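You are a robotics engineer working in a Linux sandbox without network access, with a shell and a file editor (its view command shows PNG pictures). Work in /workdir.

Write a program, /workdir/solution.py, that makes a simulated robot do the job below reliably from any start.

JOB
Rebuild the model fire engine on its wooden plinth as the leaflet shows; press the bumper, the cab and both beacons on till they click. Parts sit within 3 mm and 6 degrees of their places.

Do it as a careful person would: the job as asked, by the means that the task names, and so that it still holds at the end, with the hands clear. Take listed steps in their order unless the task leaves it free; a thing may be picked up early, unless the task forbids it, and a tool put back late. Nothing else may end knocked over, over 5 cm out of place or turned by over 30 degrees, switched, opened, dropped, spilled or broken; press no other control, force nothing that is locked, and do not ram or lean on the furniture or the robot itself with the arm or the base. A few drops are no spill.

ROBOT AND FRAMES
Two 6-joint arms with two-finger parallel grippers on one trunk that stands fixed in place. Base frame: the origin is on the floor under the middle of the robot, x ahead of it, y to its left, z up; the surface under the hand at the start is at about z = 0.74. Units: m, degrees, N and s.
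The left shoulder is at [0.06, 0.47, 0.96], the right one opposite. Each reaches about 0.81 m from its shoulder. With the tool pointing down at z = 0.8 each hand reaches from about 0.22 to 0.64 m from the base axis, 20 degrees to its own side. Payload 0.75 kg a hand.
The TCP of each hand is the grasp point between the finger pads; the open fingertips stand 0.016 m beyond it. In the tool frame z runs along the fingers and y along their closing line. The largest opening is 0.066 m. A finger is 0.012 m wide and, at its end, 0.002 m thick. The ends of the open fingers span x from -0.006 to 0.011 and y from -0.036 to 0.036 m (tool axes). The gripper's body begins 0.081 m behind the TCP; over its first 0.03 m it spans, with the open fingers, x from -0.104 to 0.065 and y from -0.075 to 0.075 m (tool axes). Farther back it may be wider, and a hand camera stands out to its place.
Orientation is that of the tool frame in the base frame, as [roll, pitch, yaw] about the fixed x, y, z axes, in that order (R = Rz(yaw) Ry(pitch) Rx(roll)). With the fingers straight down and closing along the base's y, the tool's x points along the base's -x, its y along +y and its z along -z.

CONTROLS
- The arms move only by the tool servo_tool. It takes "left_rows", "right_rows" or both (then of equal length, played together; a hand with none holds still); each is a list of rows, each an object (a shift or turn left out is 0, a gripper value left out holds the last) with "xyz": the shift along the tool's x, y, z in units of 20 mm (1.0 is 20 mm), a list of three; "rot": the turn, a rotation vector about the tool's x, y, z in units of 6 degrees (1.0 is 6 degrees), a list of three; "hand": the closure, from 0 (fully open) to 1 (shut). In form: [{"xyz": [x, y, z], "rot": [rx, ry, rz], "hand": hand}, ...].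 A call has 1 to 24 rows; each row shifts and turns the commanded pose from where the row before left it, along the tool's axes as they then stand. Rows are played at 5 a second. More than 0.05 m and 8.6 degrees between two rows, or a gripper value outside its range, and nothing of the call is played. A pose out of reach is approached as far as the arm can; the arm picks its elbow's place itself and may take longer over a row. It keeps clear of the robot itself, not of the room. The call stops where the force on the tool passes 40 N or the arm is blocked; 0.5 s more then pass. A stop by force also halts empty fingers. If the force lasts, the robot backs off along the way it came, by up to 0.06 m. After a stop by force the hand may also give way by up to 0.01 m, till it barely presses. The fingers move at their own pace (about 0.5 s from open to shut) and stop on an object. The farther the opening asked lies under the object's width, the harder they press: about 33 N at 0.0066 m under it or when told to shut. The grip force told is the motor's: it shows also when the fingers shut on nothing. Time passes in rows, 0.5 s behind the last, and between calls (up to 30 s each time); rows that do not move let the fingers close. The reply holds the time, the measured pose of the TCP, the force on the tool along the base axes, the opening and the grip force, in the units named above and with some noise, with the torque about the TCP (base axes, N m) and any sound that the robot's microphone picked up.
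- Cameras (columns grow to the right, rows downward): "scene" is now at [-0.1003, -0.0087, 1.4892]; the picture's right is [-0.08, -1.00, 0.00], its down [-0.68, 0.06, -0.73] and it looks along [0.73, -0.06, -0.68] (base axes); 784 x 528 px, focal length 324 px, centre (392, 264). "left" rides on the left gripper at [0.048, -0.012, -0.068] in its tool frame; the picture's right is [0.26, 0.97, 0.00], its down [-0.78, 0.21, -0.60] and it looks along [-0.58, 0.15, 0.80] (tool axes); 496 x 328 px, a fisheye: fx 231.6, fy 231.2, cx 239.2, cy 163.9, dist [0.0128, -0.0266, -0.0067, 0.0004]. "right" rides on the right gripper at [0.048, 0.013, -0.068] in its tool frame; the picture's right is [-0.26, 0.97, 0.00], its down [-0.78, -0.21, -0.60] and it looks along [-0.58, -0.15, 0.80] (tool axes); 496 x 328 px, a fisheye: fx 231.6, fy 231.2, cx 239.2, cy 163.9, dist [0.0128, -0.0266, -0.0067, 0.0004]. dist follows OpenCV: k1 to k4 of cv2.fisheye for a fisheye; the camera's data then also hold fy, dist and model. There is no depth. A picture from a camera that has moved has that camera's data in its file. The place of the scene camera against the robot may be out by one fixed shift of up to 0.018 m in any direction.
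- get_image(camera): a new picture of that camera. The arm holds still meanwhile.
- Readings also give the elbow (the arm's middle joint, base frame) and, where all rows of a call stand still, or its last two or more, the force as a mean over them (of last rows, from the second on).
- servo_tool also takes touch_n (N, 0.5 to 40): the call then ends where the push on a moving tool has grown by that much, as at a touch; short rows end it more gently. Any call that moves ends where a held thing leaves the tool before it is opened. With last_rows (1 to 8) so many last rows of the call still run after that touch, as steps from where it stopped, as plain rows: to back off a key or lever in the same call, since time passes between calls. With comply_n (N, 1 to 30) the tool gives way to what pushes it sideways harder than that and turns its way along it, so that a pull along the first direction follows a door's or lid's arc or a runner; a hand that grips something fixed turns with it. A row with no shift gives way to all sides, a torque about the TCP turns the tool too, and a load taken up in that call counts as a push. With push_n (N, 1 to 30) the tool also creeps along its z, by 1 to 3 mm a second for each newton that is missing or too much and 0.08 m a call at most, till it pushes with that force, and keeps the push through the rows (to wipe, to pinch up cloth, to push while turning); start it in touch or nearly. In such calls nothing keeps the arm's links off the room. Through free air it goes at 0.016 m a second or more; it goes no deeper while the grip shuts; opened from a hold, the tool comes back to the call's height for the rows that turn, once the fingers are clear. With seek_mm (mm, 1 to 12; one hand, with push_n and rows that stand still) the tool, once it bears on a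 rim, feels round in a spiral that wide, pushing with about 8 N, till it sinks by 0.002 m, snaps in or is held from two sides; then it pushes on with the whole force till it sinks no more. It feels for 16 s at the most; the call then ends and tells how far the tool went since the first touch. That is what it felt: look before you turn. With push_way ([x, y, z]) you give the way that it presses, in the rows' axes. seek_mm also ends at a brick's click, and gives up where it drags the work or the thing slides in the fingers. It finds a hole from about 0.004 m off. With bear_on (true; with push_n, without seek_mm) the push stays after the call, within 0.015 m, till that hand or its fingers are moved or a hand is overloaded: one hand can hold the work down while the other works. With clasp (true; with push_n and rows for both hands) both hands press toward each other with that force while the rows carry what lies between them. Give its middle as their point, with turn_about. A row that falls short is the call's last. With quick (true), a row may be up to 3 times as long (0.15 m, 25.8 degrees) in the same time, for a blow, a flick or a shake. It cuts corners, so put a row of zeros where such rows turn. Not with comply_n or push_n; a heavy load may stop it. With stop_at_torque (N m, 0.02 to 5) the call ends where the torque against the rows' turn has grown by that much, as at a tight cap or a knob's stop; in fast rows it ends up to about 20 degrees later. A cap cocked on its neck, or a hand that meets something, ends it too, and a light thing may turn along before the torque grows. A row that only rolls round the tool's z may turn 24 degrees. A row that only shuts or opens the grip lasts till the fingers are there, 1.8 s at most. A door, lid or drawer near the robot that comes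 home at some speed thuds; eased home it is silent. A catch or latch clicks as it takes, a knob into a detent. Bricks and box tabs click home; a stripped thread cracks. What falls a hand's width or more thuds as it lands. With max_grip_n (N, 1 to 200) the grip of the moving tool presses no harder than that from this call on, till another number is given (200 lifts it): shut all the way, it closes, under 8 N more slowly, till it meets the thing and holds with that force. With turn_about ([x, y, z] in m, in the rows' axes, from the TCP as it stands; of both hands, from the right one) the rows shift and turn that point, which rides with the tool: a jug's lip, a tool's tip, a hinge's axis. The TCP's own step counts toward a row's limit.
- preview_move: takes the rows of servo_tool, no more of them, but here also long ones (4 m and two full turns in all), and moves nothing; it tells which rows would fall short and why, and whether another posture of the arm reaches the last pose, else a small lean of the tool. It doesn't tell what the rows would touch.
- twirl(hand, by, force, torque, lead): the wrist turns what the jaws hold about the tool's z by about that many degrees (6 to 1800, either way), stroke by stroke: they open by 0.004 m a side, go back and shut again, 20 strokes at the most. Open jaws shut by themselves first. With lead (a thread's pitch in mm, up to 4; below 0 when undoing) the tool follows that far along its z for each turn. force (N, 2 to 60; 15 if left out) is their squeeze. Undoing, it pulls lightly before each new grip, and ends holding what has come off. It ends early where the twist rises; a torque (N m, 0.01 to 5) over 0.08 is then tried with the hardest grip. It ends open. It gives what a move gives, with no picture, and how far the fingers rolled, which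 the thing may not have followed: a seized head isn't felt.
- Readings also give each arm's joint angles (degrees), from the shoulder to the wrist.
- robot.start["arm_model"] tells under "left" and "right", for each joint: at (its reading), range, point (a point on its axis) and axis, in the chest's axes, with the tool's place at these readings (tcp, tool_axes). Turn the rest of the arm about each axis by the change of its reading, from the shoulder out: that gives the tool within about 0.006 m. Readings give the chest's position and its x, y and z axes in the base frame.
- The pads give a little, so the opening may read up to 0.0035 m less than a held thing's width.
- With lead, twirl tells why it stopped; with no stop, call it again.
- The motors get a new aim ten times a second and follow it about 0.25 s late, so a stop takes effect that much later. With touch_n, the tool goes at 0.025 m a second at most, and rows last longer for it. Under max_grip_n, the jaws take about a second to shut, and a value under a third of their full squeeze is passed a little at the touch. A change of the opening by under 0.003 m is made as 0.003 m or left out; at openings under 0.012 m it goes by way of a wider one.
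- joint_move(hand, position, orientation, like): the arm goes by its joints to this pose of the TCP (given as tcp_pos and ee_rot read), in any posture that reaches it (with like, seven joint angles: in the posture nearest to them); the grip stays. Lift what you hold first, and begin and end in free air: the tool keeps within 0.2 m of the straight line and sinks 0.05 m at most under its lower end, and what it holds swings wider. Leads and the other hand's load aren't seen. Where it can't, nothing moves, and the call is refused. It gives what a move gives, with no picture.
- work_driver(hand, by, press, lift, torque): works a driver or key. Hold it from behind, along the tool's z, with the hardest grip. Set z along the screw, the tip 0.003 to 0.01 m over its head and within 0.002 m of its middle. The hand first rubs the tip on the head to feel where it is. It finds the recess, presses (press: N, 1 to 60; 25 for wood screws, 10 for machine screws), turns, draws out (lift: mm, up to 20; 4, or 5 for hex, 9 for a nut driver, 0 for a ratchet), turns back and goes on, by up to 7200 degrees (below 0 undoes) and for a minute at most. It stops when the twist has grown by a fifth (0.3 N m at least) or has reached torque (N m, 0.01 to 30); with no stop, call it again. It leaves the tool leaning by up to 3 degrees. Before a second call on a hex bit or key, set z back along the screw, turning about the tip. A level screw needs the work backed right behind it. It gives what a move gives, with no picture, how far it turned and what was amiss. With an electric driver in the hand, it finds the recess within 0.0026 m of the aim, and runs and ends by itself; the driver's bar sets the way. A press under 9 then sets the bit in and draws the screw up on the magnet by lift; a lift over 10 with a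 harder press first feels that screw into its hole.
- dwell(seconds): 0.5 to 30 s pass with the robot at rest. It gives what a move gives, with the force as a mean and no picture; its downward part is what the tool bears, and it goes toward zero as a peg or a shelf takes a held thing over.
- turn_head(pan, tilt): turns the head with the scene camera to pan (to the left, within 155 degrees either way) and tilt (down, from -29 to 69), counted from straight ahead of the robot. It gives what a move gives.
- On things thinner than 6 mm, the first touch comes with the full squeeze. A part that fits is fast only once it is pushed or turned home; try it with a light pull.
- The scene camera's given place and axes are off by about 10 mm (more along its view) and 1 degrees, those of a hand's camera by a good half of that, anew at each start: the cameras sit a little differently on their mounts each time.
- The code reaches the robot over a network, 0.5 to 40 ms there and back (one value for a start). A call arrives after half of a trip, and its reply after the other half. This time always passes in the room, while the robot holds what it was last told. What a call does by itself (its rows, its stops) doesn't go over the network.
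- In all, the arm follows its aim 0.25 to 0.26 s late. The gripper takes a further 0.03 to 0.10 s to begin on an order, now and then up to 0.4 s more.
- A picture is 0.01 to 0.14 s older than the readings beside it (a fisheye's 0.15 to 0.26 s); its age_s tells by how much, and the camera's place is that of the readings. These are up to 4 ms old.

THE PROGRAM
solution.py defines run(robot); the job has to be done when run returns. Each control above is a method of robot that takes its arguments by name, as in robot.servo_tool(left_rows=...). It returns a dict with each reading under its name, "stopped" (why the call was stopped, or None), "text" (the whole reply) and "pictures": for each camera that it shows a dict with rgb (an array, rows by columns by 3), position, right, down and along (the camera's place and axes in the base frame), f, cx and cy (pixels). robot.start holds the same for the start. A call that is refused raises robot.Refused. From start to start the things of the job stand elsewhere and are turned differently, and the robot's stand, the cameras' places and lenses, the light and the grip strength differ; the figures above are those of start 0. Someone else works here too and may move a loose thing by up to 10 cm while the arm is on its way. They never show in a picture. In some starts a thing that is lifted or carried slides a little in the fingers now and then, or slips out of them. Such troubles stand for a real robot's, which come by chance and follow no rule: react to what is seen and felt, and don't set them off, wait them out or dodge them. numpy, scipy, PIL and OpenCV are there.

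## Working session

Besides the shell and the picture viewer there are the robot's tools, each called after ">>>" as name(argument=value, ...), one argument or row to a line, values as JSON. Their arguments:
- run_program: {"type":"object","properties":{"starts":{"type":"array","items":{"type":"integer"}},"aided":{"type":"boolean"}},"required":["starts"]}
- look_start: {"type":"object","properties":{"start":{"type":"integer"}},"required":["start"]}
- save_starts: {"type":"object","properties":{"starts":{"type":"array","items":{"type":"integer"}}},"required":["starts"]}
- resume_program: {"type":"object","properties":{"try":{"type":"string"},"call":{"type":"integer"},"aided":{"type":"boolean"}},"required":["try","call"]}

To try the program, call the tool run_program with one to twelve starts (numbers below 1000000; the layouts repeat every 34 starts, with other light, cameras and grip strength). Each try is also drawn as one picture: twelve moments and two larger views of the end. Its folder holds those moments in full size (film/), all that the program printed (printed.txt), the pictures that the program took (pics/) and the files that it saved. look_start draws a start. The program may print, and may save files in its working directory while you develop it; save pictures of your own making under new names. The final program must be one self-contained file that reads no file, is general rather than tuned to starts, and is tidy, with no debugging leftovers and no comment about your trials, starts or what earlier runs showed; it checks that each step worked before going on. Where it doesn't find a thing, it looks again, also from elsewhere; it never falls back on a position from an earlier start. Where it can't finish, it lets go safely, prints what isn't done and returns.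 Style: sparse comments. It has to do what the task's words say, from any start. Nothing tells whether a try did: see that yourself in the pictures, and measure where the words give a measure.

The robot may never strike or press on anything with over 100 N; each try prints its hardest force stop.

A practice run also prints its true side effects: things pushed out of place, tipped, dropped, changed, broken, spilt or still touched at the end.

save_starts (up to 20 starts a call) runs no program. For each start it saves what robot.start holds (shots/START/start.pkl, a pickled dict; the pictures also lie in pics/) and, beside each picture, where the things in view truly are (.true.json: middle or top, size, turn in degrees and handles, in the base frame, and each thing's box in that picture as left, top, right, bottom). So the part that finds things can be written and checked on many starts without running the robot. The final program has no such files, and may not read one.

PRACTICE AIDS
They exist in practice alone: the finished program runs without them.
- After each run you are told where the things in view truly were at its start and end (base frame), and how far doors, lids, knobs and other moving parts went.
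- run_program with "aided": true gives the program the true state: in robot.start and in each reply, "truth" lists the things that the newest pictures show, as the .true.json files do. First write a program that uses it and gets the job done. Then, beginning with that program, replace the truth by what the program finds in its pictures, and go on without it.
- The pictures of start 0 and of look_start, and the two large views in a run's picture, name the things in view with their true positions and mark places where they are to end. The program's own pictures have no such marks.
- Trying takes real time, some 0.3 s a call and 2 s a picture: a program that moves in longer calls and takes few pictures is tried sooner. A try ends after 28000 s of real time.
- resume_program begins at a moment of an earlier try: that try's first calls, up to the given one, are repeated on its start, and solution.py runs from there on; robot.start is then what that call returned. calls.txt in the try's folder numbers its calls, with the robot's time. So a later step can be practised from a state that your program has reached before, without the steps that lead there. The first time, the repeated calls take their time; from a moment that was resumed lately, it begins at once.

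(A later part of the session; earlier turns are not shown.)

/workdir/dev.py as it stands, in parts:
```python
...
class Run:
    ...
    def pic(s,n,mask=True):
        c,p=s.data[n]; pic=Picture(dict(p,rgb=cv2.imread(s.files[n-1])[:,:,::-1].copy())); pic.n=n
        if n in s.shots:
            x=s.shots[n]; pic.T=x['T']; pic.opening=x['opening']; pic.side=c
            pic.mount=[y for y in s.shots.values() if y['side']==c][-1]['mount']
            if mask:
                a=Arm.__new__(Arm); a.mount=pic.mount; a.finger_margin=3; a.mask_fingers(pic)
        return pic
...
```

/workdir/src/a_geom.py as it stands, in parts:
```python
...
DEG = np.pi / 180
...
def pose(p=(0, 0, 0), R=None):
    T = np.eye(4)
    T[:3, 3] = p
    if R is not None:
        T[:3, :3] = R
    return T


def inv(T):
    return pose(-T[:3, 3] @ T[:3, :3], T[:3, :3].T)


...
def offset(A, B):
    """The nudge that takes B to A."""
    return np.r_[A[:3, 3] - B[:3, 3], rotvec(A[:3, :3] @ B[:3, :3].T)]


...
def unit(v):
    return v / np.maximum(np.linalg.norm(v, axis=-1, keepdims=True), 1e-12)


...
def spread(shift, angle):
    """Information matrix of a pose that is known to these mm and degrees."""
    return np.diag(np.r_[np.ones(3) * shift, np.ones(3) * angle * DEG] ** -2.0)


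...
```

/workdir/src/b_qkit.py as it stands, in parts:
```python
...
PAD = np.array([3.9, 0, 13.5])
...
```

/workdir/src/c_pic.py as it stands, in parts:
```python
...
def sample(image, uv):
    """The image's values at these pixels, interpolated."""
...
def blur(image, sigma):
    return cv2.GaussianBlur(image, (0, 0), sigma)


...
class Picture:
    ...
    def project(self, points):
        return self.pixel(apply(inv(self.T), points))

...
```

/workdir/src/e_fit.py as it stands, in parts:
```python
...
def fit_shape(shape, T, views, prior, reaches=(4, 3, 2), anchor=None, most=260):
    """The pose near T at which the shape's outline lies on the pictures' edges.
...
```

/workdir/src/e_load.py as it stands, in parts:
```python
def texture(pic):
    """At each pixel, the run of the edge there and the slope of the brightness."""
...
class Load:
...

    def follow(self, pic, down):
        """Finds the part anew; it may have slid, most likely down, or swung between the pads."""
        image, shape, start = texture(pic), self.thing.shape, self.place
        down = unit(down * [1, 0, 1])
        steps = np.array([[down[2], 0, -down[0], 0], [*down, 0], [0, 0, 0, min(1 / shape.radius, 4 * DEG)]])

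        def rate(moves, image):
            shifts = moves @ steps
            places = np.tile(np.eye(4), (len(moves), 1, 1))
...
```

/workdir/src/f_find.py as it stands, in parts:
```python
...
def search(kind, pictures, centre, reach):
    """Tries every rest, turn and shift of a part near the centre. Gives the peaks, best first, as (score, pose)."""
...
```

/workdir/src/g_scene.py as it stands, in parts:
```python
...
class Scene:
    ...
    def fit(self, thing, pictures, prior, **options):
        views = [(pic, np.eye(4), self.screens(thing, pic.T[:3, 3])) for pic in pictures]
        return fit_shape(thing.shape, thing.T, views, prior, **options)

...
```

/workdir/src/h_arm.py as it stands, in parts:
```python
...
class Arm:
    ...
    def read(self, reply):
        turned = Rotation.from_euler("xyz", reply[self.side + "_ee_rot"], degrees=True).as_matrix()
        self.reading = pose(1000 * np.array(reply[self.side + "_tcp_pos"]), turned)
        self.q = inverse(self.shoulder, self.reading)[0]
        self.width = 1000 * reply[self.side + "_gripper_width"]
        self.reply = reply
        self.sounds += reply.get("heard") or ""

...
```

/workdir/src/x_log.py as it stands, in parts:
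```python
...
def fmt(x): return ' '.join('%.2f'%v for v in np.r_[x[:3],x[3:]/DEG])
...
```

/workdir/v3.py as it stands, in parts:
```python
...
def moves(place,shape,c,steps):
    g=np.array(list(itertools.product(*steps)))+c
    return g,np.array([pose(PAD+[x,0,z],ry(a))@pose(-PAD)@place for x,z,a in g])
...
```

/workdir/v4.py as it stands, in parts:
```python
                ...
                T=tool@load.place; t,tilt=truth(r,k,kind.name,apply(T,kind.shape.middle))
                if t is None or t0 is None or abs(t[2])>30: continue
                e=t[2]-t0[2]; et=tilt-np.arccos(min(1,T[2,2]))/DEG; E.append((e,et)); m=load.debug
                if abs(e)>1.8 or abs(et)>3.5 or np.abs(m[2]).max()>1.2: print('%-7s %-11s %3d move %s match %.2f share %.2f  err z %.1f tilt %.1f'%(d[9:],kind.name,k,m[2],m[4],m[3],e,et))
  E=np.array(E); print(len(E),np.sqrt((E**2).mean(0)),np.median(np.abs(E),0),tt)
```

```bash
cd /workdir && python3 - <<'EOF'
s=open('/workdir/src/e_load.py').read()
a=s.index('    def follow(self')
s=s[:a]+'''    def match(self, pic, image, places):
        uv = pic.project(self.points @ np.swapaxes(places[:, :3, :3], 1, 2) + places[:, None, :3, 3])
        return (sample(image, uv) * self.marks).sum((1, 2)) / max((self.marks ** 2).sum(), 1)

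    def follow(self, pic, down):
        """Finds the part anew; it may have slid, most likely down, or swung between the pads."""
        image, shape, view = texture(pic), self.thing.shape, [(pic, np.eye(4), [])]
        down, swing = unit(down * [1, 0, 1]), min(1 / shape.radius, 4 * DEG)
        axes = np.array([np.cross([0, 1, 0], down), down])

        def moved(place, moves):
            T = np.tile(np.eye(4), (len(moves), 1, 1))
            T[:, :3, :3] = Rotation.from_rotvec(moves[:, 2:] * [0, swing, 0]).as_matrix()
            T[:, :3, 3] = PAD + moves[:, :2] @ axes
            return T @ pose(-PAD) @ place

        def costs(places):
            T = places @ inv(self.place)
            aside, slid = axes @ (T[:, :3, :3] @ PAD + T[:, :3, 3] - PAD).T
            angle = np.abs(np.arctan2(T[:, 0, 2], T[:, 0, 0]))
            cost = 0.03 * np.abs(aside) + np.maximum(0.006 * slid, -0.02 * slid) + 0.006 * angle / swing + 0.03 * np.sqrt(angle / DEG)
            return np.where((np.abs(aside) < 0.6) & (np.abs(slid) < 0.6) & (angle < 0.5 * swing), 0, cost + EXTRA)

        coarse = np.array(list(itertools.product(range(-4, 5), range(-8, 13), range(-7, 8))))
        near = np.array(list(itertools.product(np.arange(-2, 3) / 4, repeat=3)))
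        places = moved(self.place, coarse)
        merits, guesses = self.match(pic, blur(image, 1.2), places) - 0.5 * costs(places), [self.place]
        for _ in range(6):
            around = moved(places[merits.argmax()], 1.5 * near)
            guesses.append(around[(self.match(pic, image, around) - costs(around)).argmax()])
            merits[np.abs(coarse - coarse[merits.argmax()]).max(1) < 2] = -np.inf
        loose = spread(np.array([2, 0.2, 2]), np.array([0.3, 4, 0.3]))
        guesses.append(fit_shape(shape, self.place, view, loose, (10, 7, 5, 3, 2))[0])
        fits = [fit_shape(shape, guess, view, spread(np.array([0.3, 0.2, 0.2]), 0.5), (3, 2)) for guess in guesses]
        matches = [self.match(pic, image, moved(guess, near)).max() for guess in guesses]
        k = np.argmax(matches + WEIGHT * np.array([fit[2] for fit in fits]) - costs(np.array(guesses)))
        self.debug = (k, offset(fits[k][0], self.place), matches[k], fits[k][2], matches[0], fits[0][2])
        self.place = fits[k][0]


WEIGHT = 0.4; EXTRA = 0.04
'''
open('/workdir/src/e_load.py','w').write(s)
s=open('/workdir/v4.py').read()
s=s.replace("np.abs(m[2]).max()>1.2: print('%-7s %-11s %3d move %s match %.2f share %.2f  err z %.1f tilt %.1f'%(d[9:],kind.name,k,m[2],m[4],m[3],e,et))","m[0]: print('%-3s %-11s %3d %d %s match %.2f/%.2f share %.2f/%.2f  err z %.1f tilt %.1f'%(d[9:],kind.name,k,m[0],fmt(m[1]*[1,0,1,0,1,0]),m[2],m[4],m[3],m[5],e,et))").replace('abs(t[2])>30','abs(t[2])>30 or abs(t0[2])>30').replace('E.append((e,et))','E.append((e,et*(abs(et)<60)))')
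open('/workdir/v4.py','w').write(s)
EOF
python3 v4.py 017_start{6,10,18,25}
```

```text
6   bumper       32 7 [-0.09 -0.   -0.19 -0.   -0.3   0.  ] match 0.73/0.73 share 0.60/0.58  err z -0.7 tilt -0.2
6   panel        37 1 [ 0.03 -0.   -0.46 -0.   -0.96 -0.  ] match 0.20/0.19 share 0.46/0.46  err z 0.1 tilt -1.0
6   panel        38 1 [ 0.04 -0.   -0.46 -0.   -0.95 -0.  ] match 0.21/0.21 share 0.49/0.48  err z -0.2 tilt -1.0
6   siren        43 1 [-0.07  0.   -0.38 -0.   -0.    0.  ] match 0.46/0.46 share 0.55/0.48  err z -1.2 tilt -0.3
6   bell         49 7 [ 0.11  0.   -0.3   0.    0.62 -0.  ] match 0.41/0.42 share 0.79/0.71  err z -1.1 tilt 1.5
6   bell         50 1 [ 0.2   0.   -0.03  0.    1.48 -0.  ] match 0.31/0.31 share 0.63/0.60  err z -0.3 tilt -0.5
6   interior     56 1 [ 0.36 -0.   -0.08 -0.    0.54  0.  ] match 0.66/0.66 share 0.71/0.70  err z -0.1 tilt 0.6
6   cab          61 7 [-0.19 -0.    0.19  0.   -0.06 -0.  ] match 0.34/0.35 share 0.65/0.62  err z -0.8 tilt 0.6
6   beacon       74 7 [-0.08  0.   -0.25  0.    0.11 -0.  ] match 0.53/0.53 share 0.82/0.73  err z -0.8 tilt 0.4
6   beacon       75 7 [-0.06  0.    0.02  0.   -0.   -0.  ] match 0.50/0.50 share 0.76/0.75  err z -0.7 tilt 0.8
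6   cover        85 7 [ 0.86 -0.    0.6  -0.    2.21  0.  ] match 0.90/0.95 share 0.96/0.59  err z -0.7 tilt -1.2
6   ladder       97 7 [ 0.11  0.   -0.41  0.    0.18  0.  ] match 0.68/0.68 share 0.70/0.68  err z -1.1 tilt 4.4
6   ladder       98 0 [-0.01  0.   -0.01  0.    0.01 -0.  ] match 0.67/0.67 share 0.69/0.69  err z -0.7 tilt 3.8
6   ladder       99 7 [-0.01 -0.   -0.01 -0.   -0.07  0.  ] match 0.69/0.69 share 0.68/0.67  err z -0.6 tilt 2.3
6   locker      105 1 [-0.18  0.   -0.33 -0.   -0.36 -0.  ] match 0.46/0.46 share 0.60/0.58  err z -1.0 tilt 0.6
6   turret      110 7 [ 0.04 -0.   -0.19 -0.    0.66 -0.  ] match 0.57/0.57 share 0.62/0.61  err z -1.7 tilt -0.9
6   turret      111 7 [ 0.1   0.    0.56  0.    0.6  -0.  ] match 0.60/0.60 share 0.70/0.67  err z -0.7 tilt -1.0
6   main boom   116 1 [-0.08 -0.    0.36 -0.    0.03  0.  ] match 0.56/0.56 share 0.73/0.72  err z -0.8 tilt -0.5
6   basket      128 7 [ 0.03 -0.    0.03  0.   -0.03 -0.  ] match 0.63/0.63 share 0.65/0.64  err z -1.1 tilt 0.7
6   basket      129 7 [ 0.02 -0.    0.07  0.    0.07 -0.  ] match 0.61/0.61 share 0.65/0.64  err z -1.4 tilt -0.2
10  siren        60 7 [-0.02  0.   -0.26  0.    0.07  0.  ] match 0.73/0.73 share 0.70/0.69  err z -0.3 tilt -0.2
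10  siren        65 7 [ 0.27  0.    0.08  0.   -0.76  0.  ] match 0.60/0.52 share 0.51/0.42  err z -2.6 tilt -1.0
10  siren        66 7 [ 0.01  0.   -0.15 -0.   -0.26  0.  ] match 0.59/0.59 share 0.54/0.53  err z -3.0 tilt -1.0
10  siren        67 0 [ 0.  0. -0.  0.  0.  0.] match 0.57/0.57 share 0.59/0.59  err z -2.8 tilt 0.9
10  bell         72 7 [-0.1  -0.   -0.07 -0.    0.97  0.  ] match 0.47/0.47 share 0.70/0.59  err z -0.8 tilt 3.0
10  bell         73 7 [-0.01 -0.    0.15 -0.    0.5   0.  ] match 0.39/0.39 share 0.59/0.57  err z -1.1 tilt 2.7
10  interior     78 7 [ 0.31 -0.   -0.3  -0.   -0.28 -0.  ] match 0.54/0.54 share 0.56/0.55  err z -0.3 tilt -0.4
10  interior     79 7 [ 0.   -0.   -0.48 -0.   -0.59 -0.  ] match 0.53/0.53 share 0.57/0.56  err z -1.0 tilt -1.0
10  cab          84 7 [ 0.44  0.   -0.2   0.   -3.96 -0.  ] match 0.28/0.22 share 0.73/0.15  err z 0.1 tilt 0.8
10  cab          85 7 [ 0.01  0.   -0.18  0.   -0.06 -0.  ] match 0.27/0.27 share 0.70/0.69  err z 0.2 tilt -0.1
10  beacon       90 7 [-0.36  0.   -0.3   0.    0.25 -0.  ] match 0.53/0.53 share 0.87/0.48  err z -0.8 tilt 0.3
10  beacon       91 7 [-0.03  0.    0.08  0.    0.04 -0.  ] match 0.49/0.49 share 0.68/0.68  err z -0.6 tilt -0.6
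10  cover       107 2 [ 0.52  0.    1.61 -0.    0.08  0.  ] match 0.23/0.16 share 0.81/0.34  err z -0.1 tilt -0.3
10  cover       108 1 [-0.56 -0.    0.53 -0.   -0.92 -0.  ] match 0.34/0.32 share 0.69/0.60  err z 0.1 tilt -0.8
10  cradle      113 7 [ 0.18  0.   -0.1  -0.    0.63 -0.  ] match 0.64/0.65 share 0.88/0.85  err z -0.1 tilt -0.6
10  cradle      114 7 [-0.04  0.   -0.16 -0.   -0.2  -0.  ] match 0.62/0.62 share 0.83/0.82  err z 0.3 tilt -0.3
10  locker      125 1 [ 0.    0.    7.39  0.   -0.04  0.  ] match 0.43/0.05 share 0.72/0.46  err z 0.4 tilt 0.8
10  locker      126 7 [-0.29  0.    0.31  0.   -0.24  0.  ] match 0.43/0.43 share 0.73/0.71  err z 0.4 tilt 0.8
10  locker      127 1 [ 1.01 -0.   -4.    0.    0.02 -0.  ] match 0.44/0.13 share 0.70/0.44  err z 0.3 tilt 1.0
10  locker      128 7 [-0.04  0.   -0.05  0.   -0.    0.  ] match 0.47/0.47 share 0.74/0.73  err z 0.2 tilt -0.2
10  locker      129 1 [ 0.12 -0.   -0.01 -0.    0.44  0.  ] match 0.45/0.45 share 0.74/0.74  err z 0.6 tilt -0.2
10  locker      130 7 [-0.03  0.   -0.13  0.   -0.09  0.  ] match 0.45/0.45 share 0.71/0.70  err z 0.5 tilt -0.5
10  locker      147 7 [-0.22 -0.    0.23 -0.    0.05  0.  ] match 0.55/0.55 share 0.69/0.67  err z -0.3 tilt -0.3
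10  turret      152 4 [ 0.25  0.    0.29  0.   -0.84 -0.  ] match 0.61/0.59 share 0.57/0.54  err z -3.3 tilt -0.2
10  turret      153 1 [ 0.04 -0.    0.27  0.   -0.6  -0.  ] match 0.62/0.62 share 0.61/0.59  err z -2.6 tilt 0.8
10  turret      154 1 [-0.56 -0.    0.4  -0.   -0.77 -0.  ] match 0.61/0.60 share 0.69/0.65  err z -2.4 tilt -2.4
10  turret      155 7 [ 0.05 -0.   -0.12  0.   -0.03 -0.  ] match 0.62/0.62 share 0.73/0.73  err z -2.5 tilt -2.4
10  turret      156 7 [ 0.07 -0.    0.54 -0.    0.93 -0.  ] match 0.59/0.58 share 0.67/0.67  err z -1.3 tilt -1.3
10  turret      157 0 [ 0. -0.  0.  0.  0. -0.] match 0.60/0.60 share 0.73/0.73  err z -2.0 tilt -1.0
10  main boom   170 7 [ 0.05  0.   -0.45 -0.    0.18  0.  ] match 0.80/0.80 share 0.71/0.70  err z -1.1 tilt 0.9
10  basket boom 176 7 [ 0.12  0.   -0.23 -0.   -0.05  0.  ] match 0.79/0.79 share 0.80/0.79  err z -0.7 tilt -0.1
10  basket boom 182 7 [ 0.06  0.    0.31  0.   -0.06  0.  ] match 0.83/0.83 share 0.66/0.65  err z 0.3 tilt -0.3
10  basket boom 183 1 [ 0.02  0.   -0.43  0.    0.22 -0.  ] match 0.82/0.81 share 0.62/0.64  err z -0.0 tilt -0.4
10  basket boom 184 1 [ 0.39  0.   -0.43 -0.    0.23 -0.  ] match 0.79/0.78 share 0.66/0.65  err z -0.5 tilt 0.4
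10  basket boom 185 1 [ 0.02  0.   -0.44 -0.    0.22 -0.  ] match 0.79/0.79 share 0.70/0.70  err z -0.7 tilt -0.7
10  basket boom 186 1 [-0.01  0.   -0.31  0.   -0.16 -0.  ] match 0.77/0.77 share 0.68/0.68  err z -1.4 tilt -0.5
10  basket boom 215 7 [ 0.   -0.    0.13 -0.    0.15  0.  ] match 0.86/0.86 share 0.68/0.67  err z -0.0 tilt 0.9
10  basket boom 216 1 [ 0.4   0.   -0.43 -0.    0.23 -0.  ] match 0.82/0.82 share 0.64/0.64  err z -0.4 tilt 0.7
10  basket boom 217 1 [ 0.02  0.   -0.44 -0.    0.21 -0.  ] match 0.80/0.80 share 0.66/0.65  err z -0.5 tilt 0.7
10  basket boom 218 1 [ 0.4  -0.   -0.44 -0.    0.23 -0.  ] match 0.76/0.75 share 0.62/0.61  err z -0.3 tilt 0.2
10  basket boom 219 1 [-0.02 -0.   -0.31 -0.   -0.2   0.  ] match 0.74/0.73 share 0.67/0.68  err z 0.4 tilt 0.6
10  basket boom 235 7 [ 0.15  0.   -0.13 -0.   -0.19  0.  ] match 0.71/0.71 share 0.78/0.77  err z 0.0 tilt -0.4
10  basket boom 236 7 [ 0.12  0.   -0.26 -0.    0.11  0.  ] match 0.71/0.71 share 0.83/0.82  err z -1.1 tilt 0.4
10  basket boom 243 1 [-0.03 -0.    0.06 -0.   -0.27  0.  ] match 0.75/0.74 share 0.72/0.72  err z -0.6 tilt 1.6
10  basket boom 244 1 [ 0.02  0.   -0.06 -0.    0.24 -0.  ] match 0.77/0.76 share 0.74/0.74  err z 0.8 tilt 0.6
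10  basket boom 263 7 [ 0.04 -0.   -0.24 -0.    0.12  0.  ] match 0.73/0.73 share 0.77/0.76  err z -0.5 tilt -0.3
10  basket boom 270 1 [-0.03 -0.    0.07 -0.   -0.19 -0.  ] match 0.85/0.85 share 0.76/0.76  err z 0.7 tilt 0.5
18  bumper       36 7 [-0.02  0.    0.25 -0.    0.42  0.  ] match 0.82/0.82 share 0.63/0.62  err z -1.1 tilt -0.5
18  panel        41 7 [ 0.06 -0.   -0.38  0.   -0.69 -0.  ] match 0.26/0.26 share 0.61/0.59  err z -1.6 tilt -0.6
18  panel        42 7 [ 0.41  0.    0.05  0.    0.22 -0.  ] match 0.26/0.26 share 0.51/0.45  err z -1.6 tilt -0.6
18  siren        47 7 [-0.33  0.   -0.08  0.   -0.57  0.  ] match 0.48/0.48 share 0.52/0.45  err z -0.6 tilt -0.2
18  siren        48 7 [-0.04  0.    0.05  0.   -0.16 -0.  ] match 0.50/0.51 share 0.59/0.58  err z 0.2 tilt 0.2
18  bell         53 7 [-0.38  0.   -0.37 -0.    0.77  0.  ] match 0.71/0.72 share 0.45/0.31  err z -0.8 tilt 1.0
18  bell         54 7 [ 0.09  0.   -0.2   0.    0.57 -0.  ] match 0.62/0.62 share 0.51/0.46  err z -1.6 tilt 0.8
18  interior     60 1 [ 0.32 -0.   -0.08 -0.    0.67 -0.  ] match 0.68/0.68 share 0.55/0.52  err z -0.4 tilt -0.7
18  cab          66 7 [-0.23 -0.    0.12  0.   -0.25 -0.  ] match 0.66/0.66 share 0.57/0.57  err z -0.4 tilt 0.8
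18  cab          67 7 [-0.25  0.    0.11  0.   -0.31  0.  ] match 0.65/0.64 share 0.56/0.56  err z -0.3 tilt -0.7
18  cab          69 7 [-0.01 -0.   -0.01 -0.   -0.01 -0.  ] match 0.65/0.65 share 0.61/0.61  err z -0.6 tilt -0.4
18  beacon       81 7 [ 0.33  0.    0.11  0.   -0.46 -0.  ] match 0.49/0.49 share 0.72/0.54  err z -0.6 tilt 0.1
18  beacon       82 7 [-0.04  0.    0.   -0.   -0.56 -0.  ] match 0.50/0.50 share 0.74/0.73  err z -0.5 tilt 0.1
18  cradle       98 7 [-0.16 -0.    0.39  0.   -0.06 -0.  ] match 0.66/0.65 share 0.68/0.65  err z 0.9 tilt -0.4
18  cradle       99 7 [-0.23 -0.    0.28 -0.   -0.07 -0.  ] match 0.69/0.68 share 0.66/0.65  err z 1.0 tilt -0.5
18  ladder      105 7 [-0.17 -0.    0.29  0.   -0.26 -0.  ] match 0.64/0.64 share 0.70/0.68  err z 0.7 tilt 0.2
18  turret      116 7 [ 0.02 -0.    0.53 -0.    0.77 -0.  ] match 0.62/0.63 share 0.58/0.53  err z -0.5 tilt -0.4
18  turret      117 7 [-0.   -0.    0.33 -0.    0.43 -0.  ] match 0.68/0.68 share 0.59/0.58  err z -0.4 tilt -1.2
18  main boom   124 1 [ 0.13  0.   -0.66 -0.    2.59 -0.  ] match 0.52/0.41 share 0.71/0.53  err z -1.8 tilt 0.3
18  main boom   139 0 [-0.    0.    0.   -0.   -0.03  0.  ] match 0.64/0.64 share 0.34/0.34  err z 0.4 tilt 89.5
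18  main boom   140 0 [-0.    0.    0.01  0.   -0.04  0.  ] match 0.66/0.66 share 0.41/0.41  err z 0.1 tilt 89.9
18  basket      151 7 [-0.19  0.   -0.24  0.   -0.73 -0.  ] match 0.66/0.66 share 0.56/0.54  err z -0.4 tilt 0.4
18  basket      152 7 [-0.07 -0.   -0.23  0.   -0.32 -0.  ] match 0.63/0.63 share 0.57/0.57  err z -0.7 tilt -1.0
25  bumper       30 7 [-0.23 -0.    0.22 -0.    0.62 -0.  ] match 0.67/0.68 share 0.62/0.58  err z -0.1 tilt -0.6
25  bumper       31 1 [ 0.03  0.   -0.07 -0.   -0.47  0.  ] match 0.68/0.67 share 0.62/0.62  err z -0.1 tilt 0.8
25  panel        36 7 [ 0.39 -0.    0.82  0.   -3.03 -0.  ] match 0.53/0.33 share 0.94/0.19  err z -1.7 tilt -2.4
25  panel        41 1 [ 0.66  0.   -0.11  0.   -0.15 -0.  ] match 0.27/0.27 share 0.60/0.52  err z -0.6 tilt -0.4
25  panel        42 7 [ 0.2   0.   -0.32  0.   -0.2  -0.  ] match 0.25/0.25 share 0.73/0.71  err z -0.9 tilt -0.3
25  siren        47 2 [ 0.4   0.   -0.24  0.    1.5   0.  ] match 0.27/0.27 share 0.50/0.48  err z -0.4 tilt -0.0
25  siren        48 1 [-0.74  0.    0.1  -0.   -1.49  0.  ] match 0.30/0.30 share 0.44/0.39  err z -0.3 tilt 1.8
25  bell         53 7 [-0.2   0.   -0.46  0.    0.35  0.  ] match 0.63/0.64 share 0.64/0.42  err z -0.0 tilt 1.7
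25  bell         58 7 [ 0.67  0.    0.5   0.   -0.58  0.  ] match 0.38/0.43 share 0.76/0.40  err z -1.4 tilt 1.1
25  bell         59 7 [0.06 0.   0.07 0.   0.01 0.  ] match 0.40/0.40 share 0.83/0.80  err z -1.0 tilt 1.4
25  bell         61 7 [-0.02  0.    0.03  0.    0.01  0.  ] match 0.41/0.41 share 0.80/0.80  err z -1.2 tilt 1.3
25  bell         62 1 [-0.42 -0.    0.19 -0.   -1.51 -0.  ] match 0.31/0.29 share 0.36/0.36  err z -1.3 tilt 6.9
25  bell         63 1 [-0.42 -0.    0.17 -0.   -1.51 -0.  ] match 0.30/0.30 share 0.40/0.35  err z -1.0 tilt 6.4
25  interior     75 7 [-0.23 -0.   -0.24 -0.   -0.66  0.  ] match 0.80/0.80 share 0.74/0.74  err z -0.5 tilt -0.5
25  cab          81 7 [-0.04 -0.    0.08 -0.    0.14  0.  ] match 0.37/0.37 share 0.80/0.80  err z -0.3 tilt -0.5
25  beacon       92 1 [-0.2   0.   -0.53  0.    0.02  0.  ] match 0.47/0.47 share 0.66/0.24  err z -0.2 tilt 2.8
25  beacon       93 7 [-0.21  0.   -0.12 -0.    0.03 -0.  ] match 0.46/0.46 share 0.79/0.68  err z 0.0 tilt 2.8
25  ladder      117 7 [-0.06  0.   -0.16  0.    0.04 -0.  ] match 0.74/0.74 share 0.70/0.68  err z -1.1 tilt -0.4
25  turret      128 1 [-0.11 -0.    4.36 -0.    0.07  0.  ] match 0.69/0.53 share 0.71/0.44  err z -0.8 tilt 0.8
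25  turret      129 7 [-0.17  0.   -0.39  0.   -0.66  0.  ] match 0.71/0.71 share 0.77/0.74  err z -0.5 tilt 0.4
25  turret      130 7 [ 0.47  0.   -0.24  0.    0.8   0.  ] match 0.72/0.72 share 0.78/0.73  err z -1.1 tilt -0.2
25  turret      131 7 [ 0.18 -0.   -0.04  0.    0.68  0.  ] match 0.73/0.73 share 0.80/0.78  err z -1.2 tilt 0.1
25  main boom   144 7 [-0.07 -0.    0.07  0.   -0.15 -0.  ] match 0.74/0.74 share 0.75/0.74  err z -1.1 tilt -0.2
25  main boom   145 3 [ 0.27 -0.   -0.   -0.    2.31 -0.  ] match 0.63/0.53 share 0.72/0.45  err z -0.7 tilt 0.5
25  main boom   146 1 [ 0.34 -0.   -0.38  0.   -0.25  0.  ] match 0.67/0.67 share 0.72/0.71  err z -0.9 tilt 0.3
25  basket      158 7 [ 0.06  0.   -0.2  -0.   -0.08  0.  ] match 0.72/0.72 share 0.67/0.66  err z -1.3 tilt -0.2
189 [0.91 1.17] [0.57 0.51] 0.21807026863098145
```

```bash
cd /workdir && python3 - <<'EOF'
s=open('/workdir/src/e_load.py').read()
s=s.replace("return np.where((np.abs(aside) < 0.6) & (np.abs(slid) < 0.6) & (angle < 0.5 * swing), 0, cost + EXTRA)","return (cost + EXTRA) * np.minimum(aside ** 2 + slid ** 2 / 2 + (angle / swing) ** 2, 1)")
open('/workdir/src/e_load.py','w').write(s)
s=open('/workdir/v4.py').read()
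s=s.replace("or m[0]: print","or np.abs(m[1][:3]).max()>1.2: 'q' in os.environ or print")
open('/workdir/v4.py','w').write(s)
EOF
(q=1 python3 v4.py 017_start{6,10,18,25} EXTRA=0.04 WEIGHT=0.25 &  q=1 python3 v4.py 017_start{6,10,18,25} EXTRA=0.0 WEIGHT=0.25; wait); (q=1 python3 v4.py 017_start{6,10,18,25} EXTRA=0.02 WEIGHT=0.4 &  python3 v4.py 017_start{6,10,18,25} EXTRA=0.02 WEIGHT=0.25; wait)
```

```text
189 [0.99 1.22] [0.58 0.44] 0.2212228775024414
189 [0.9  1.39] [0.57 0.41] 0.21910858154296875
189 [0.83 1.22] [0.56 0.44] 0.23142099380493164
6   ladder       97 1 [ 0.07 -0.   -0.25  0.    0.04  0.  ] match 0.68/0.68 share 0.70/0.68  err z -0.9 tilt 4.4
6   ladder       98 0 [-0.02  0.   -0.02  0.    0.03 -0.  ] match 0.67/0.67 share 0.69/0.69  err z -0.6 tilt 3.9
10  siren        65 7 [ 0.27  0.    0.08  0.   -0.76  0.  ] match 0.60/0.52 share 0.51/0.42  err z -2.6 tilt -1.0
10  siren        66 0 [-0.01  0.   -0.   -0.   -0.    0.  ] match 0.59/0.59 share 0.53/0.53  err z -2.9 tilt -0.8
10  siren        67 7 [ 0.08  0.   -0.15  0.    0.16  0.  ] match 0.57/0.57 share 0.59/0.58  err z -2.7 tilt 1.3
10  cab          84 3 [-1.09 -0.    3.08 -0.   -0.32 -0.  ] match 0.20/0.22 share 0.42/0.15  err z 3.6 tilt 4.3
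10  cab          85 0 [ 0.03 -0.    0.    0.   -0.08 -0.  ] match 0.21/0.21 share 0.43/0.43  err z 3.9 tilt 3.5
10  cover       107 2 [ 0.52  0.    1.61 -0.    0.08  0.  ] match 0.23/0.16 share 0.81/0.34  err z -0.1 tilt -0.3
10  locker      125 1 [ 0.    0.    7.39  0.   -0.04  0.  ] match 0.43/0.05 share 0.72/0.46  err z 0.4 tilt 0.8
10  locker      127 1 [ 1.01 -0.   -4.    0.    0.02 -0.  ] match 0.44/0.13 share 0.70/0.44  err z 0.3 tilt 1.0
10  turret      152 1 [ 0.03 -0.    2.61 -0.   -0.01 -0.  ] match 0.63/0.59 share 0.66/0.54  err z -1.0 tilt 0.5
18  main boom   124 1 [ 0.13  0.   -0.66 -0.    2.59 -0.  ] match 0.52/0.41 share 0.71/0.53  err z -1.8 tilt 0.3
18  main boom   139 0 [-0.    0.    0.   -0.   -0.03  0.  ] match 0.64/0.64 share 0.34/0.34  err z 0.4 tilt 89.5
18  main boom   140 0 [-0.    0.    0.01  0.   -0.04  0.  ] match 0.66/0.66 share 0.41/0.41  err z 0.1 tilt 89.9
25  bell         62 1 [-0.06 -0.    0.73 -0.   -0.02 -0.  ] match 0.30/0.29 share 0.40/0.37  err z -1.1 tilt 8.4
25  bell         63 7 [ 0.36  0.    0.35  0.   -0.6   0.  ] match 0.29/0.29 share 0.58/0.39  err z -1.2 tilt 8.8
25  turret      128 1 [-0.11 -0.    4.36 -0.    0.07  0.  ] match 0.69/0.53 share 0.71/0.44  err z -0.8 tilt 0.8
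189 [0.89 1.32] [0.57 0.41] 0.22423481941223145
```

```bash
cd /workdir && sed -i 's/WEIGHT \* np/0.4 * np/; s/cost + EXTRA/cost + 0.02/; /^WEIGHT = /d' src/e_load.py && python3 - <<'EOF'
s=open('/workdir/src/e_load.py').read().rstrip()+'\n'
open('/workdir/src/e_load.py','w').write(s)
EOF
cat > u4.py <<'EOF'
# pecks: heights per step
import re,sys
for d in sys.argv[1:]:
    name=None; cur=[]; out=[]
    def flush():
        global cur
        if cur: out.append(' '.join('%.1f'%h for _,h,_ in cur)+'|%.0fN'%max(f for *_,f in cur))
        cur=[]
    for l in open('/workdir/runs/%s/notes.txt'%d):
        m=re.search(r'down (\S+) \[(.*?)\].*\[(.*)\]',l)
        if m:
            if cur and float(m[1])>cur[-1][0]: flush()
            cur.append((float(m[1]),float(m[2].split()[2]),float(m[3].split(',')[2])))
        m=re.search(r'RESULT (\D+) \d+ (\w+) (.*)|TROUBLE (.*)',l)
        if m:
            flush()
            if out: print(d[9:],(m[1] or m[4])[:12],' ; '.join(out[:3]+out[3:][-1:]),len(out),m[2],(m[3] or '')[5:24])
            out=[]
EOF
python3 u4.py 017_start25 017_start10 | cut -c1-200 | head -42
```

```text
25 bumper 9.1 8.0 3.7 3.2 3.4 1.2 1.1 0.8|9N 1 True  [ 0.7 -1.   1.6] y
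25 panel 4.2 4.0 3.4 2.7 -0.2|4N 1 True  [-0.3 -0.6  0.6] y
25 siren 7.0 5.2 3.6 2.1 0.2|4N 1 True  [ 0.4 -1.   0.8] y
25 bell 9.0 8.5 7.1 7.2 7.1|6N ; 7.2 7.4 7.8 7.3 7.2|8N ; 7.1 6.8 7.0 7.0 7.0|9N ; 7.3 4.9 3.7 2.2 2.1 0.6 0.8|8N 6 True  [ 0.  -0.5  1. ] y
25 interior 12.0 12.4|-2N ; 8.2 6.0 5.4 3.3 2.4 0.4|4N 2 True  [ 0.1 -0.4  0.4] y
25 cab 7.8 6.3 6.2 4.1 1.9 1.7 1.6 1.4|7N 1 True  [ 1.  -0.8  1. ] y
25 beacon 7.2 7.5 4.0 3.6 1.8 1.8 1.3|9N 1 True  [ 0.1 -0.6  1.6] y
25 beacon 3.8 3.7 1.8 1.6 1.6 1.3 1.2|8N 1 True  [-32.4  -0.3   0.6
25 cover 7.4 6.7 6.6 0.7 0.3|4N 1 True  [-0.1  0.3  0.1] y
25 cradle 8.6 7.4 5.1 3.0 2.5 -0.5|3N 1 True  [-0.3 -0.2  0.3] y
25 ladder 8.0 7.5 5.2 2.0 1.0 -0.4|4N 1 True  [0.9 0.8 0.2] yaw 
25 locker 7.3 7.2 6.1 3.0 1.8 1.8 0.5|7N 1 True  [0.9 0.6 0.4] yaw 
25 turret 8.1 6.7 6.6 4.5 4.5 3.7 3.7 3.6|15N ; 8.6 6.5 5.2 5.2 3.8 3.7 3.8 3.8|14N ; 9.8 7.6 4.3 4.1 3.9 3.9 3.6 3.6|18N ; 9.9 9.8 6.9 6.9 6.5 3.7 3.6 1.9|17N 10 True  [-4.2 -0.5 -0.4] y
25 main boom 13.1 12.1 10.0 7.1 7.0 7.3 4.2 4.1 3.6 3.5 3.5|15N ; 13.5 11.5 9.3 8.7 6.9 5.9 4.0 3.8 2.9 2.7 2.4|15N ; 14.0 10.5 9.6 8.2 7.2 5.6 4.5 3.5 1.0 0.8 0.6|11N 3 True  [0.9 0.4 0.1] yaw 
25 basket boom 7.7 5.3 5.2 3.1 1.7 1.7 1.3 1.1|9N 1 True  [1.1 0.6 1. ] yaw 
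25 basket 7.0 4.8 4.3 2.9 2.2 0.7 0.6|7N 1 True  [ 0.2 -0.8  1.2] y
10 bumper 9.9 6.2 5.7 3.6 1.6 1.6 1.2 1.4|9N 1 True  [-0.2 -0.   1.5] y
10 panel 6.6 6.2 4.5 1.6 1.8 1.2 0.1|6N 1 True  [-0.5 -1.4  0.4] y
10 siren 7.4 7.3 7.2 7.2 6.9|12N ; 6.1 3.7 1.7 1.9 1.7 1.6 1.4|4N 2 True  [-0.2 -1.1  0.8] y
10 bell 7.6 6.4 5.5 4.5 1.0 0.4|7N 1 True  [-0.6 -0.5  0.9] y
10 interior 8.5 6.6 5.7 4.5 2.0 0.3|3N 1 True  [-0.5 -0.2  0.4] y
10 cab 8.8 6.5 4.7 4.4 2.3 2.2 2.0 1.7|10N 1 True  [-0.1 -0.6  1. ] y
10 beacon 7.8 5.3 5.5 4.3 2.4 0.7 0.5|6N 1 True  [-0.2 -1.   1.6] y
10 beacon 7.5 5.4 4.9 1.9 1.8 1.6 1.5|6N 1 True  [-33.   -0.1   0.5
10 cover 8.3 5.6 5.5 4.4 2.6 1.5 1.6 1.5|6N 1 True  [-0.2 -0.2  0.1] y
10 cradle 9.7 8.8 2.9 3.4 1.7 -0.0|3N 1 True  [-0.4 -0.   0.3] y
10 ladder 8.6 6.9 6.4 3.1 1.9 0.1|5N 1 True  [-0.2  0.1  0.1] y
10 locker the l 7.4 7.4 7.2 7.2 5.2 5.0 3.6 3.2|17N ; 9.3 6.3 5.8 3.6 3.6 3.3 3.3 3.3|12N ; 8.3 6.7 4.1 3.5 3.2 3.0 3.0 2.9|16N ; 9.2 9.2 9.2 4.3 3.5 2.5 2.5 2.3|12N 14 None 
10 locker 10.0 5.4 4.4 3.8 2.3 0.2|10N 1 True  [-0.4 -0.1  0.4] y
10 turret 8.6 6.3 6.3 3.5 3.5 2.5 2.4 2.3|14N ; 8.6 6.6 6.1 3.8 2.7 2.5 2.5 2.4|13N ; 9.1 8.4 4.2 2.8 2.9 2.4 2.5 2.3|16N ; 9.1 7.9 5.8 4.0 3.6 2.3 2.1 2.0|13N 12 True  [-0.  -0.3 -0.3] y
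10 main boom 14.1 12.2 11.2 6.8 3.7 3.7 4.3 3.4 1.7 0.8 0.5|10N 1 True  [0.7 0.5 0.2] yaw 
10 basket boom 6.9 6.8 6.6 4.1 0.9 0.9 1.0 0.9|9N 1 False  [ 0.7  1.6 -6. ] y
10 basket boom  9.4 6.3 6.4 6.5 6.3 6.2 6.2|14N ; 8.2 7.1 6.5 6.4 6.4 6.2 6.2|17N ; 7.6 6.9 6.8 6.3 6.4 6.3|15N ; 7.8 7.6 6.5 6.6 6.6 6.2 6.3|15N 14 None 
10 basket boom 5.2 6.9 6.5 1.6 1.6 1.5 0.9 0.8|12N 1 False  [ 1.1  1.4 -6. ] y
10 basket boom  7.6 7.1 6.9 6.3 6.3 6.3|14N ; 8.5 7.8 7.2 6.2 6.3 6.3|12N ; 7.6 7.0 6.6 6.3 6.2 6.1 5.8|16N ; 8.1 6.6 4.9 4.7 4.4 3.9 3.9 3.8|15N 14 None 
10 basket boom 8.5 8.2 6.1 3.3 2.0 1.3 1.1 1.1|6N 1 False  [ 0.5  1.1 -3. ] y
10 basket boom  9.1 7.5 7.4 7.5 7.2 7.2|13N ; 6.1 6.2 6.1 5.0 3.6 3.2 3.2 2.9|14N ; 8.6 5.4 4.9 4.8 3.5 3.2 3.2 3.1|10N ; 8.7 6.2 6.0 4.3 4.3 4.2 4.0 3.9|16N 14 None 
10 basket boom 6.8 6.6 6.6 2.8 2.4 1.6 1.4 1.1|13N 1 False  [ 1.   2.  -2.9] y
10 basket boom 6.2 8.1 5.8 5.3 3.9 3.4 3.3 3.3|10N ; 8.3 7.0 4.7 3.6 3.3 3.1 3.1 3.0|14N ; 9.7 9.2 9.0 6.8 3.2 3.2 3.1 3.0|13N ; 8.2 8.2 3.1 3.2 3.1 2.5 2.4 1.8|16N 7 False  [ 0.6  1.  -2.9] y
```

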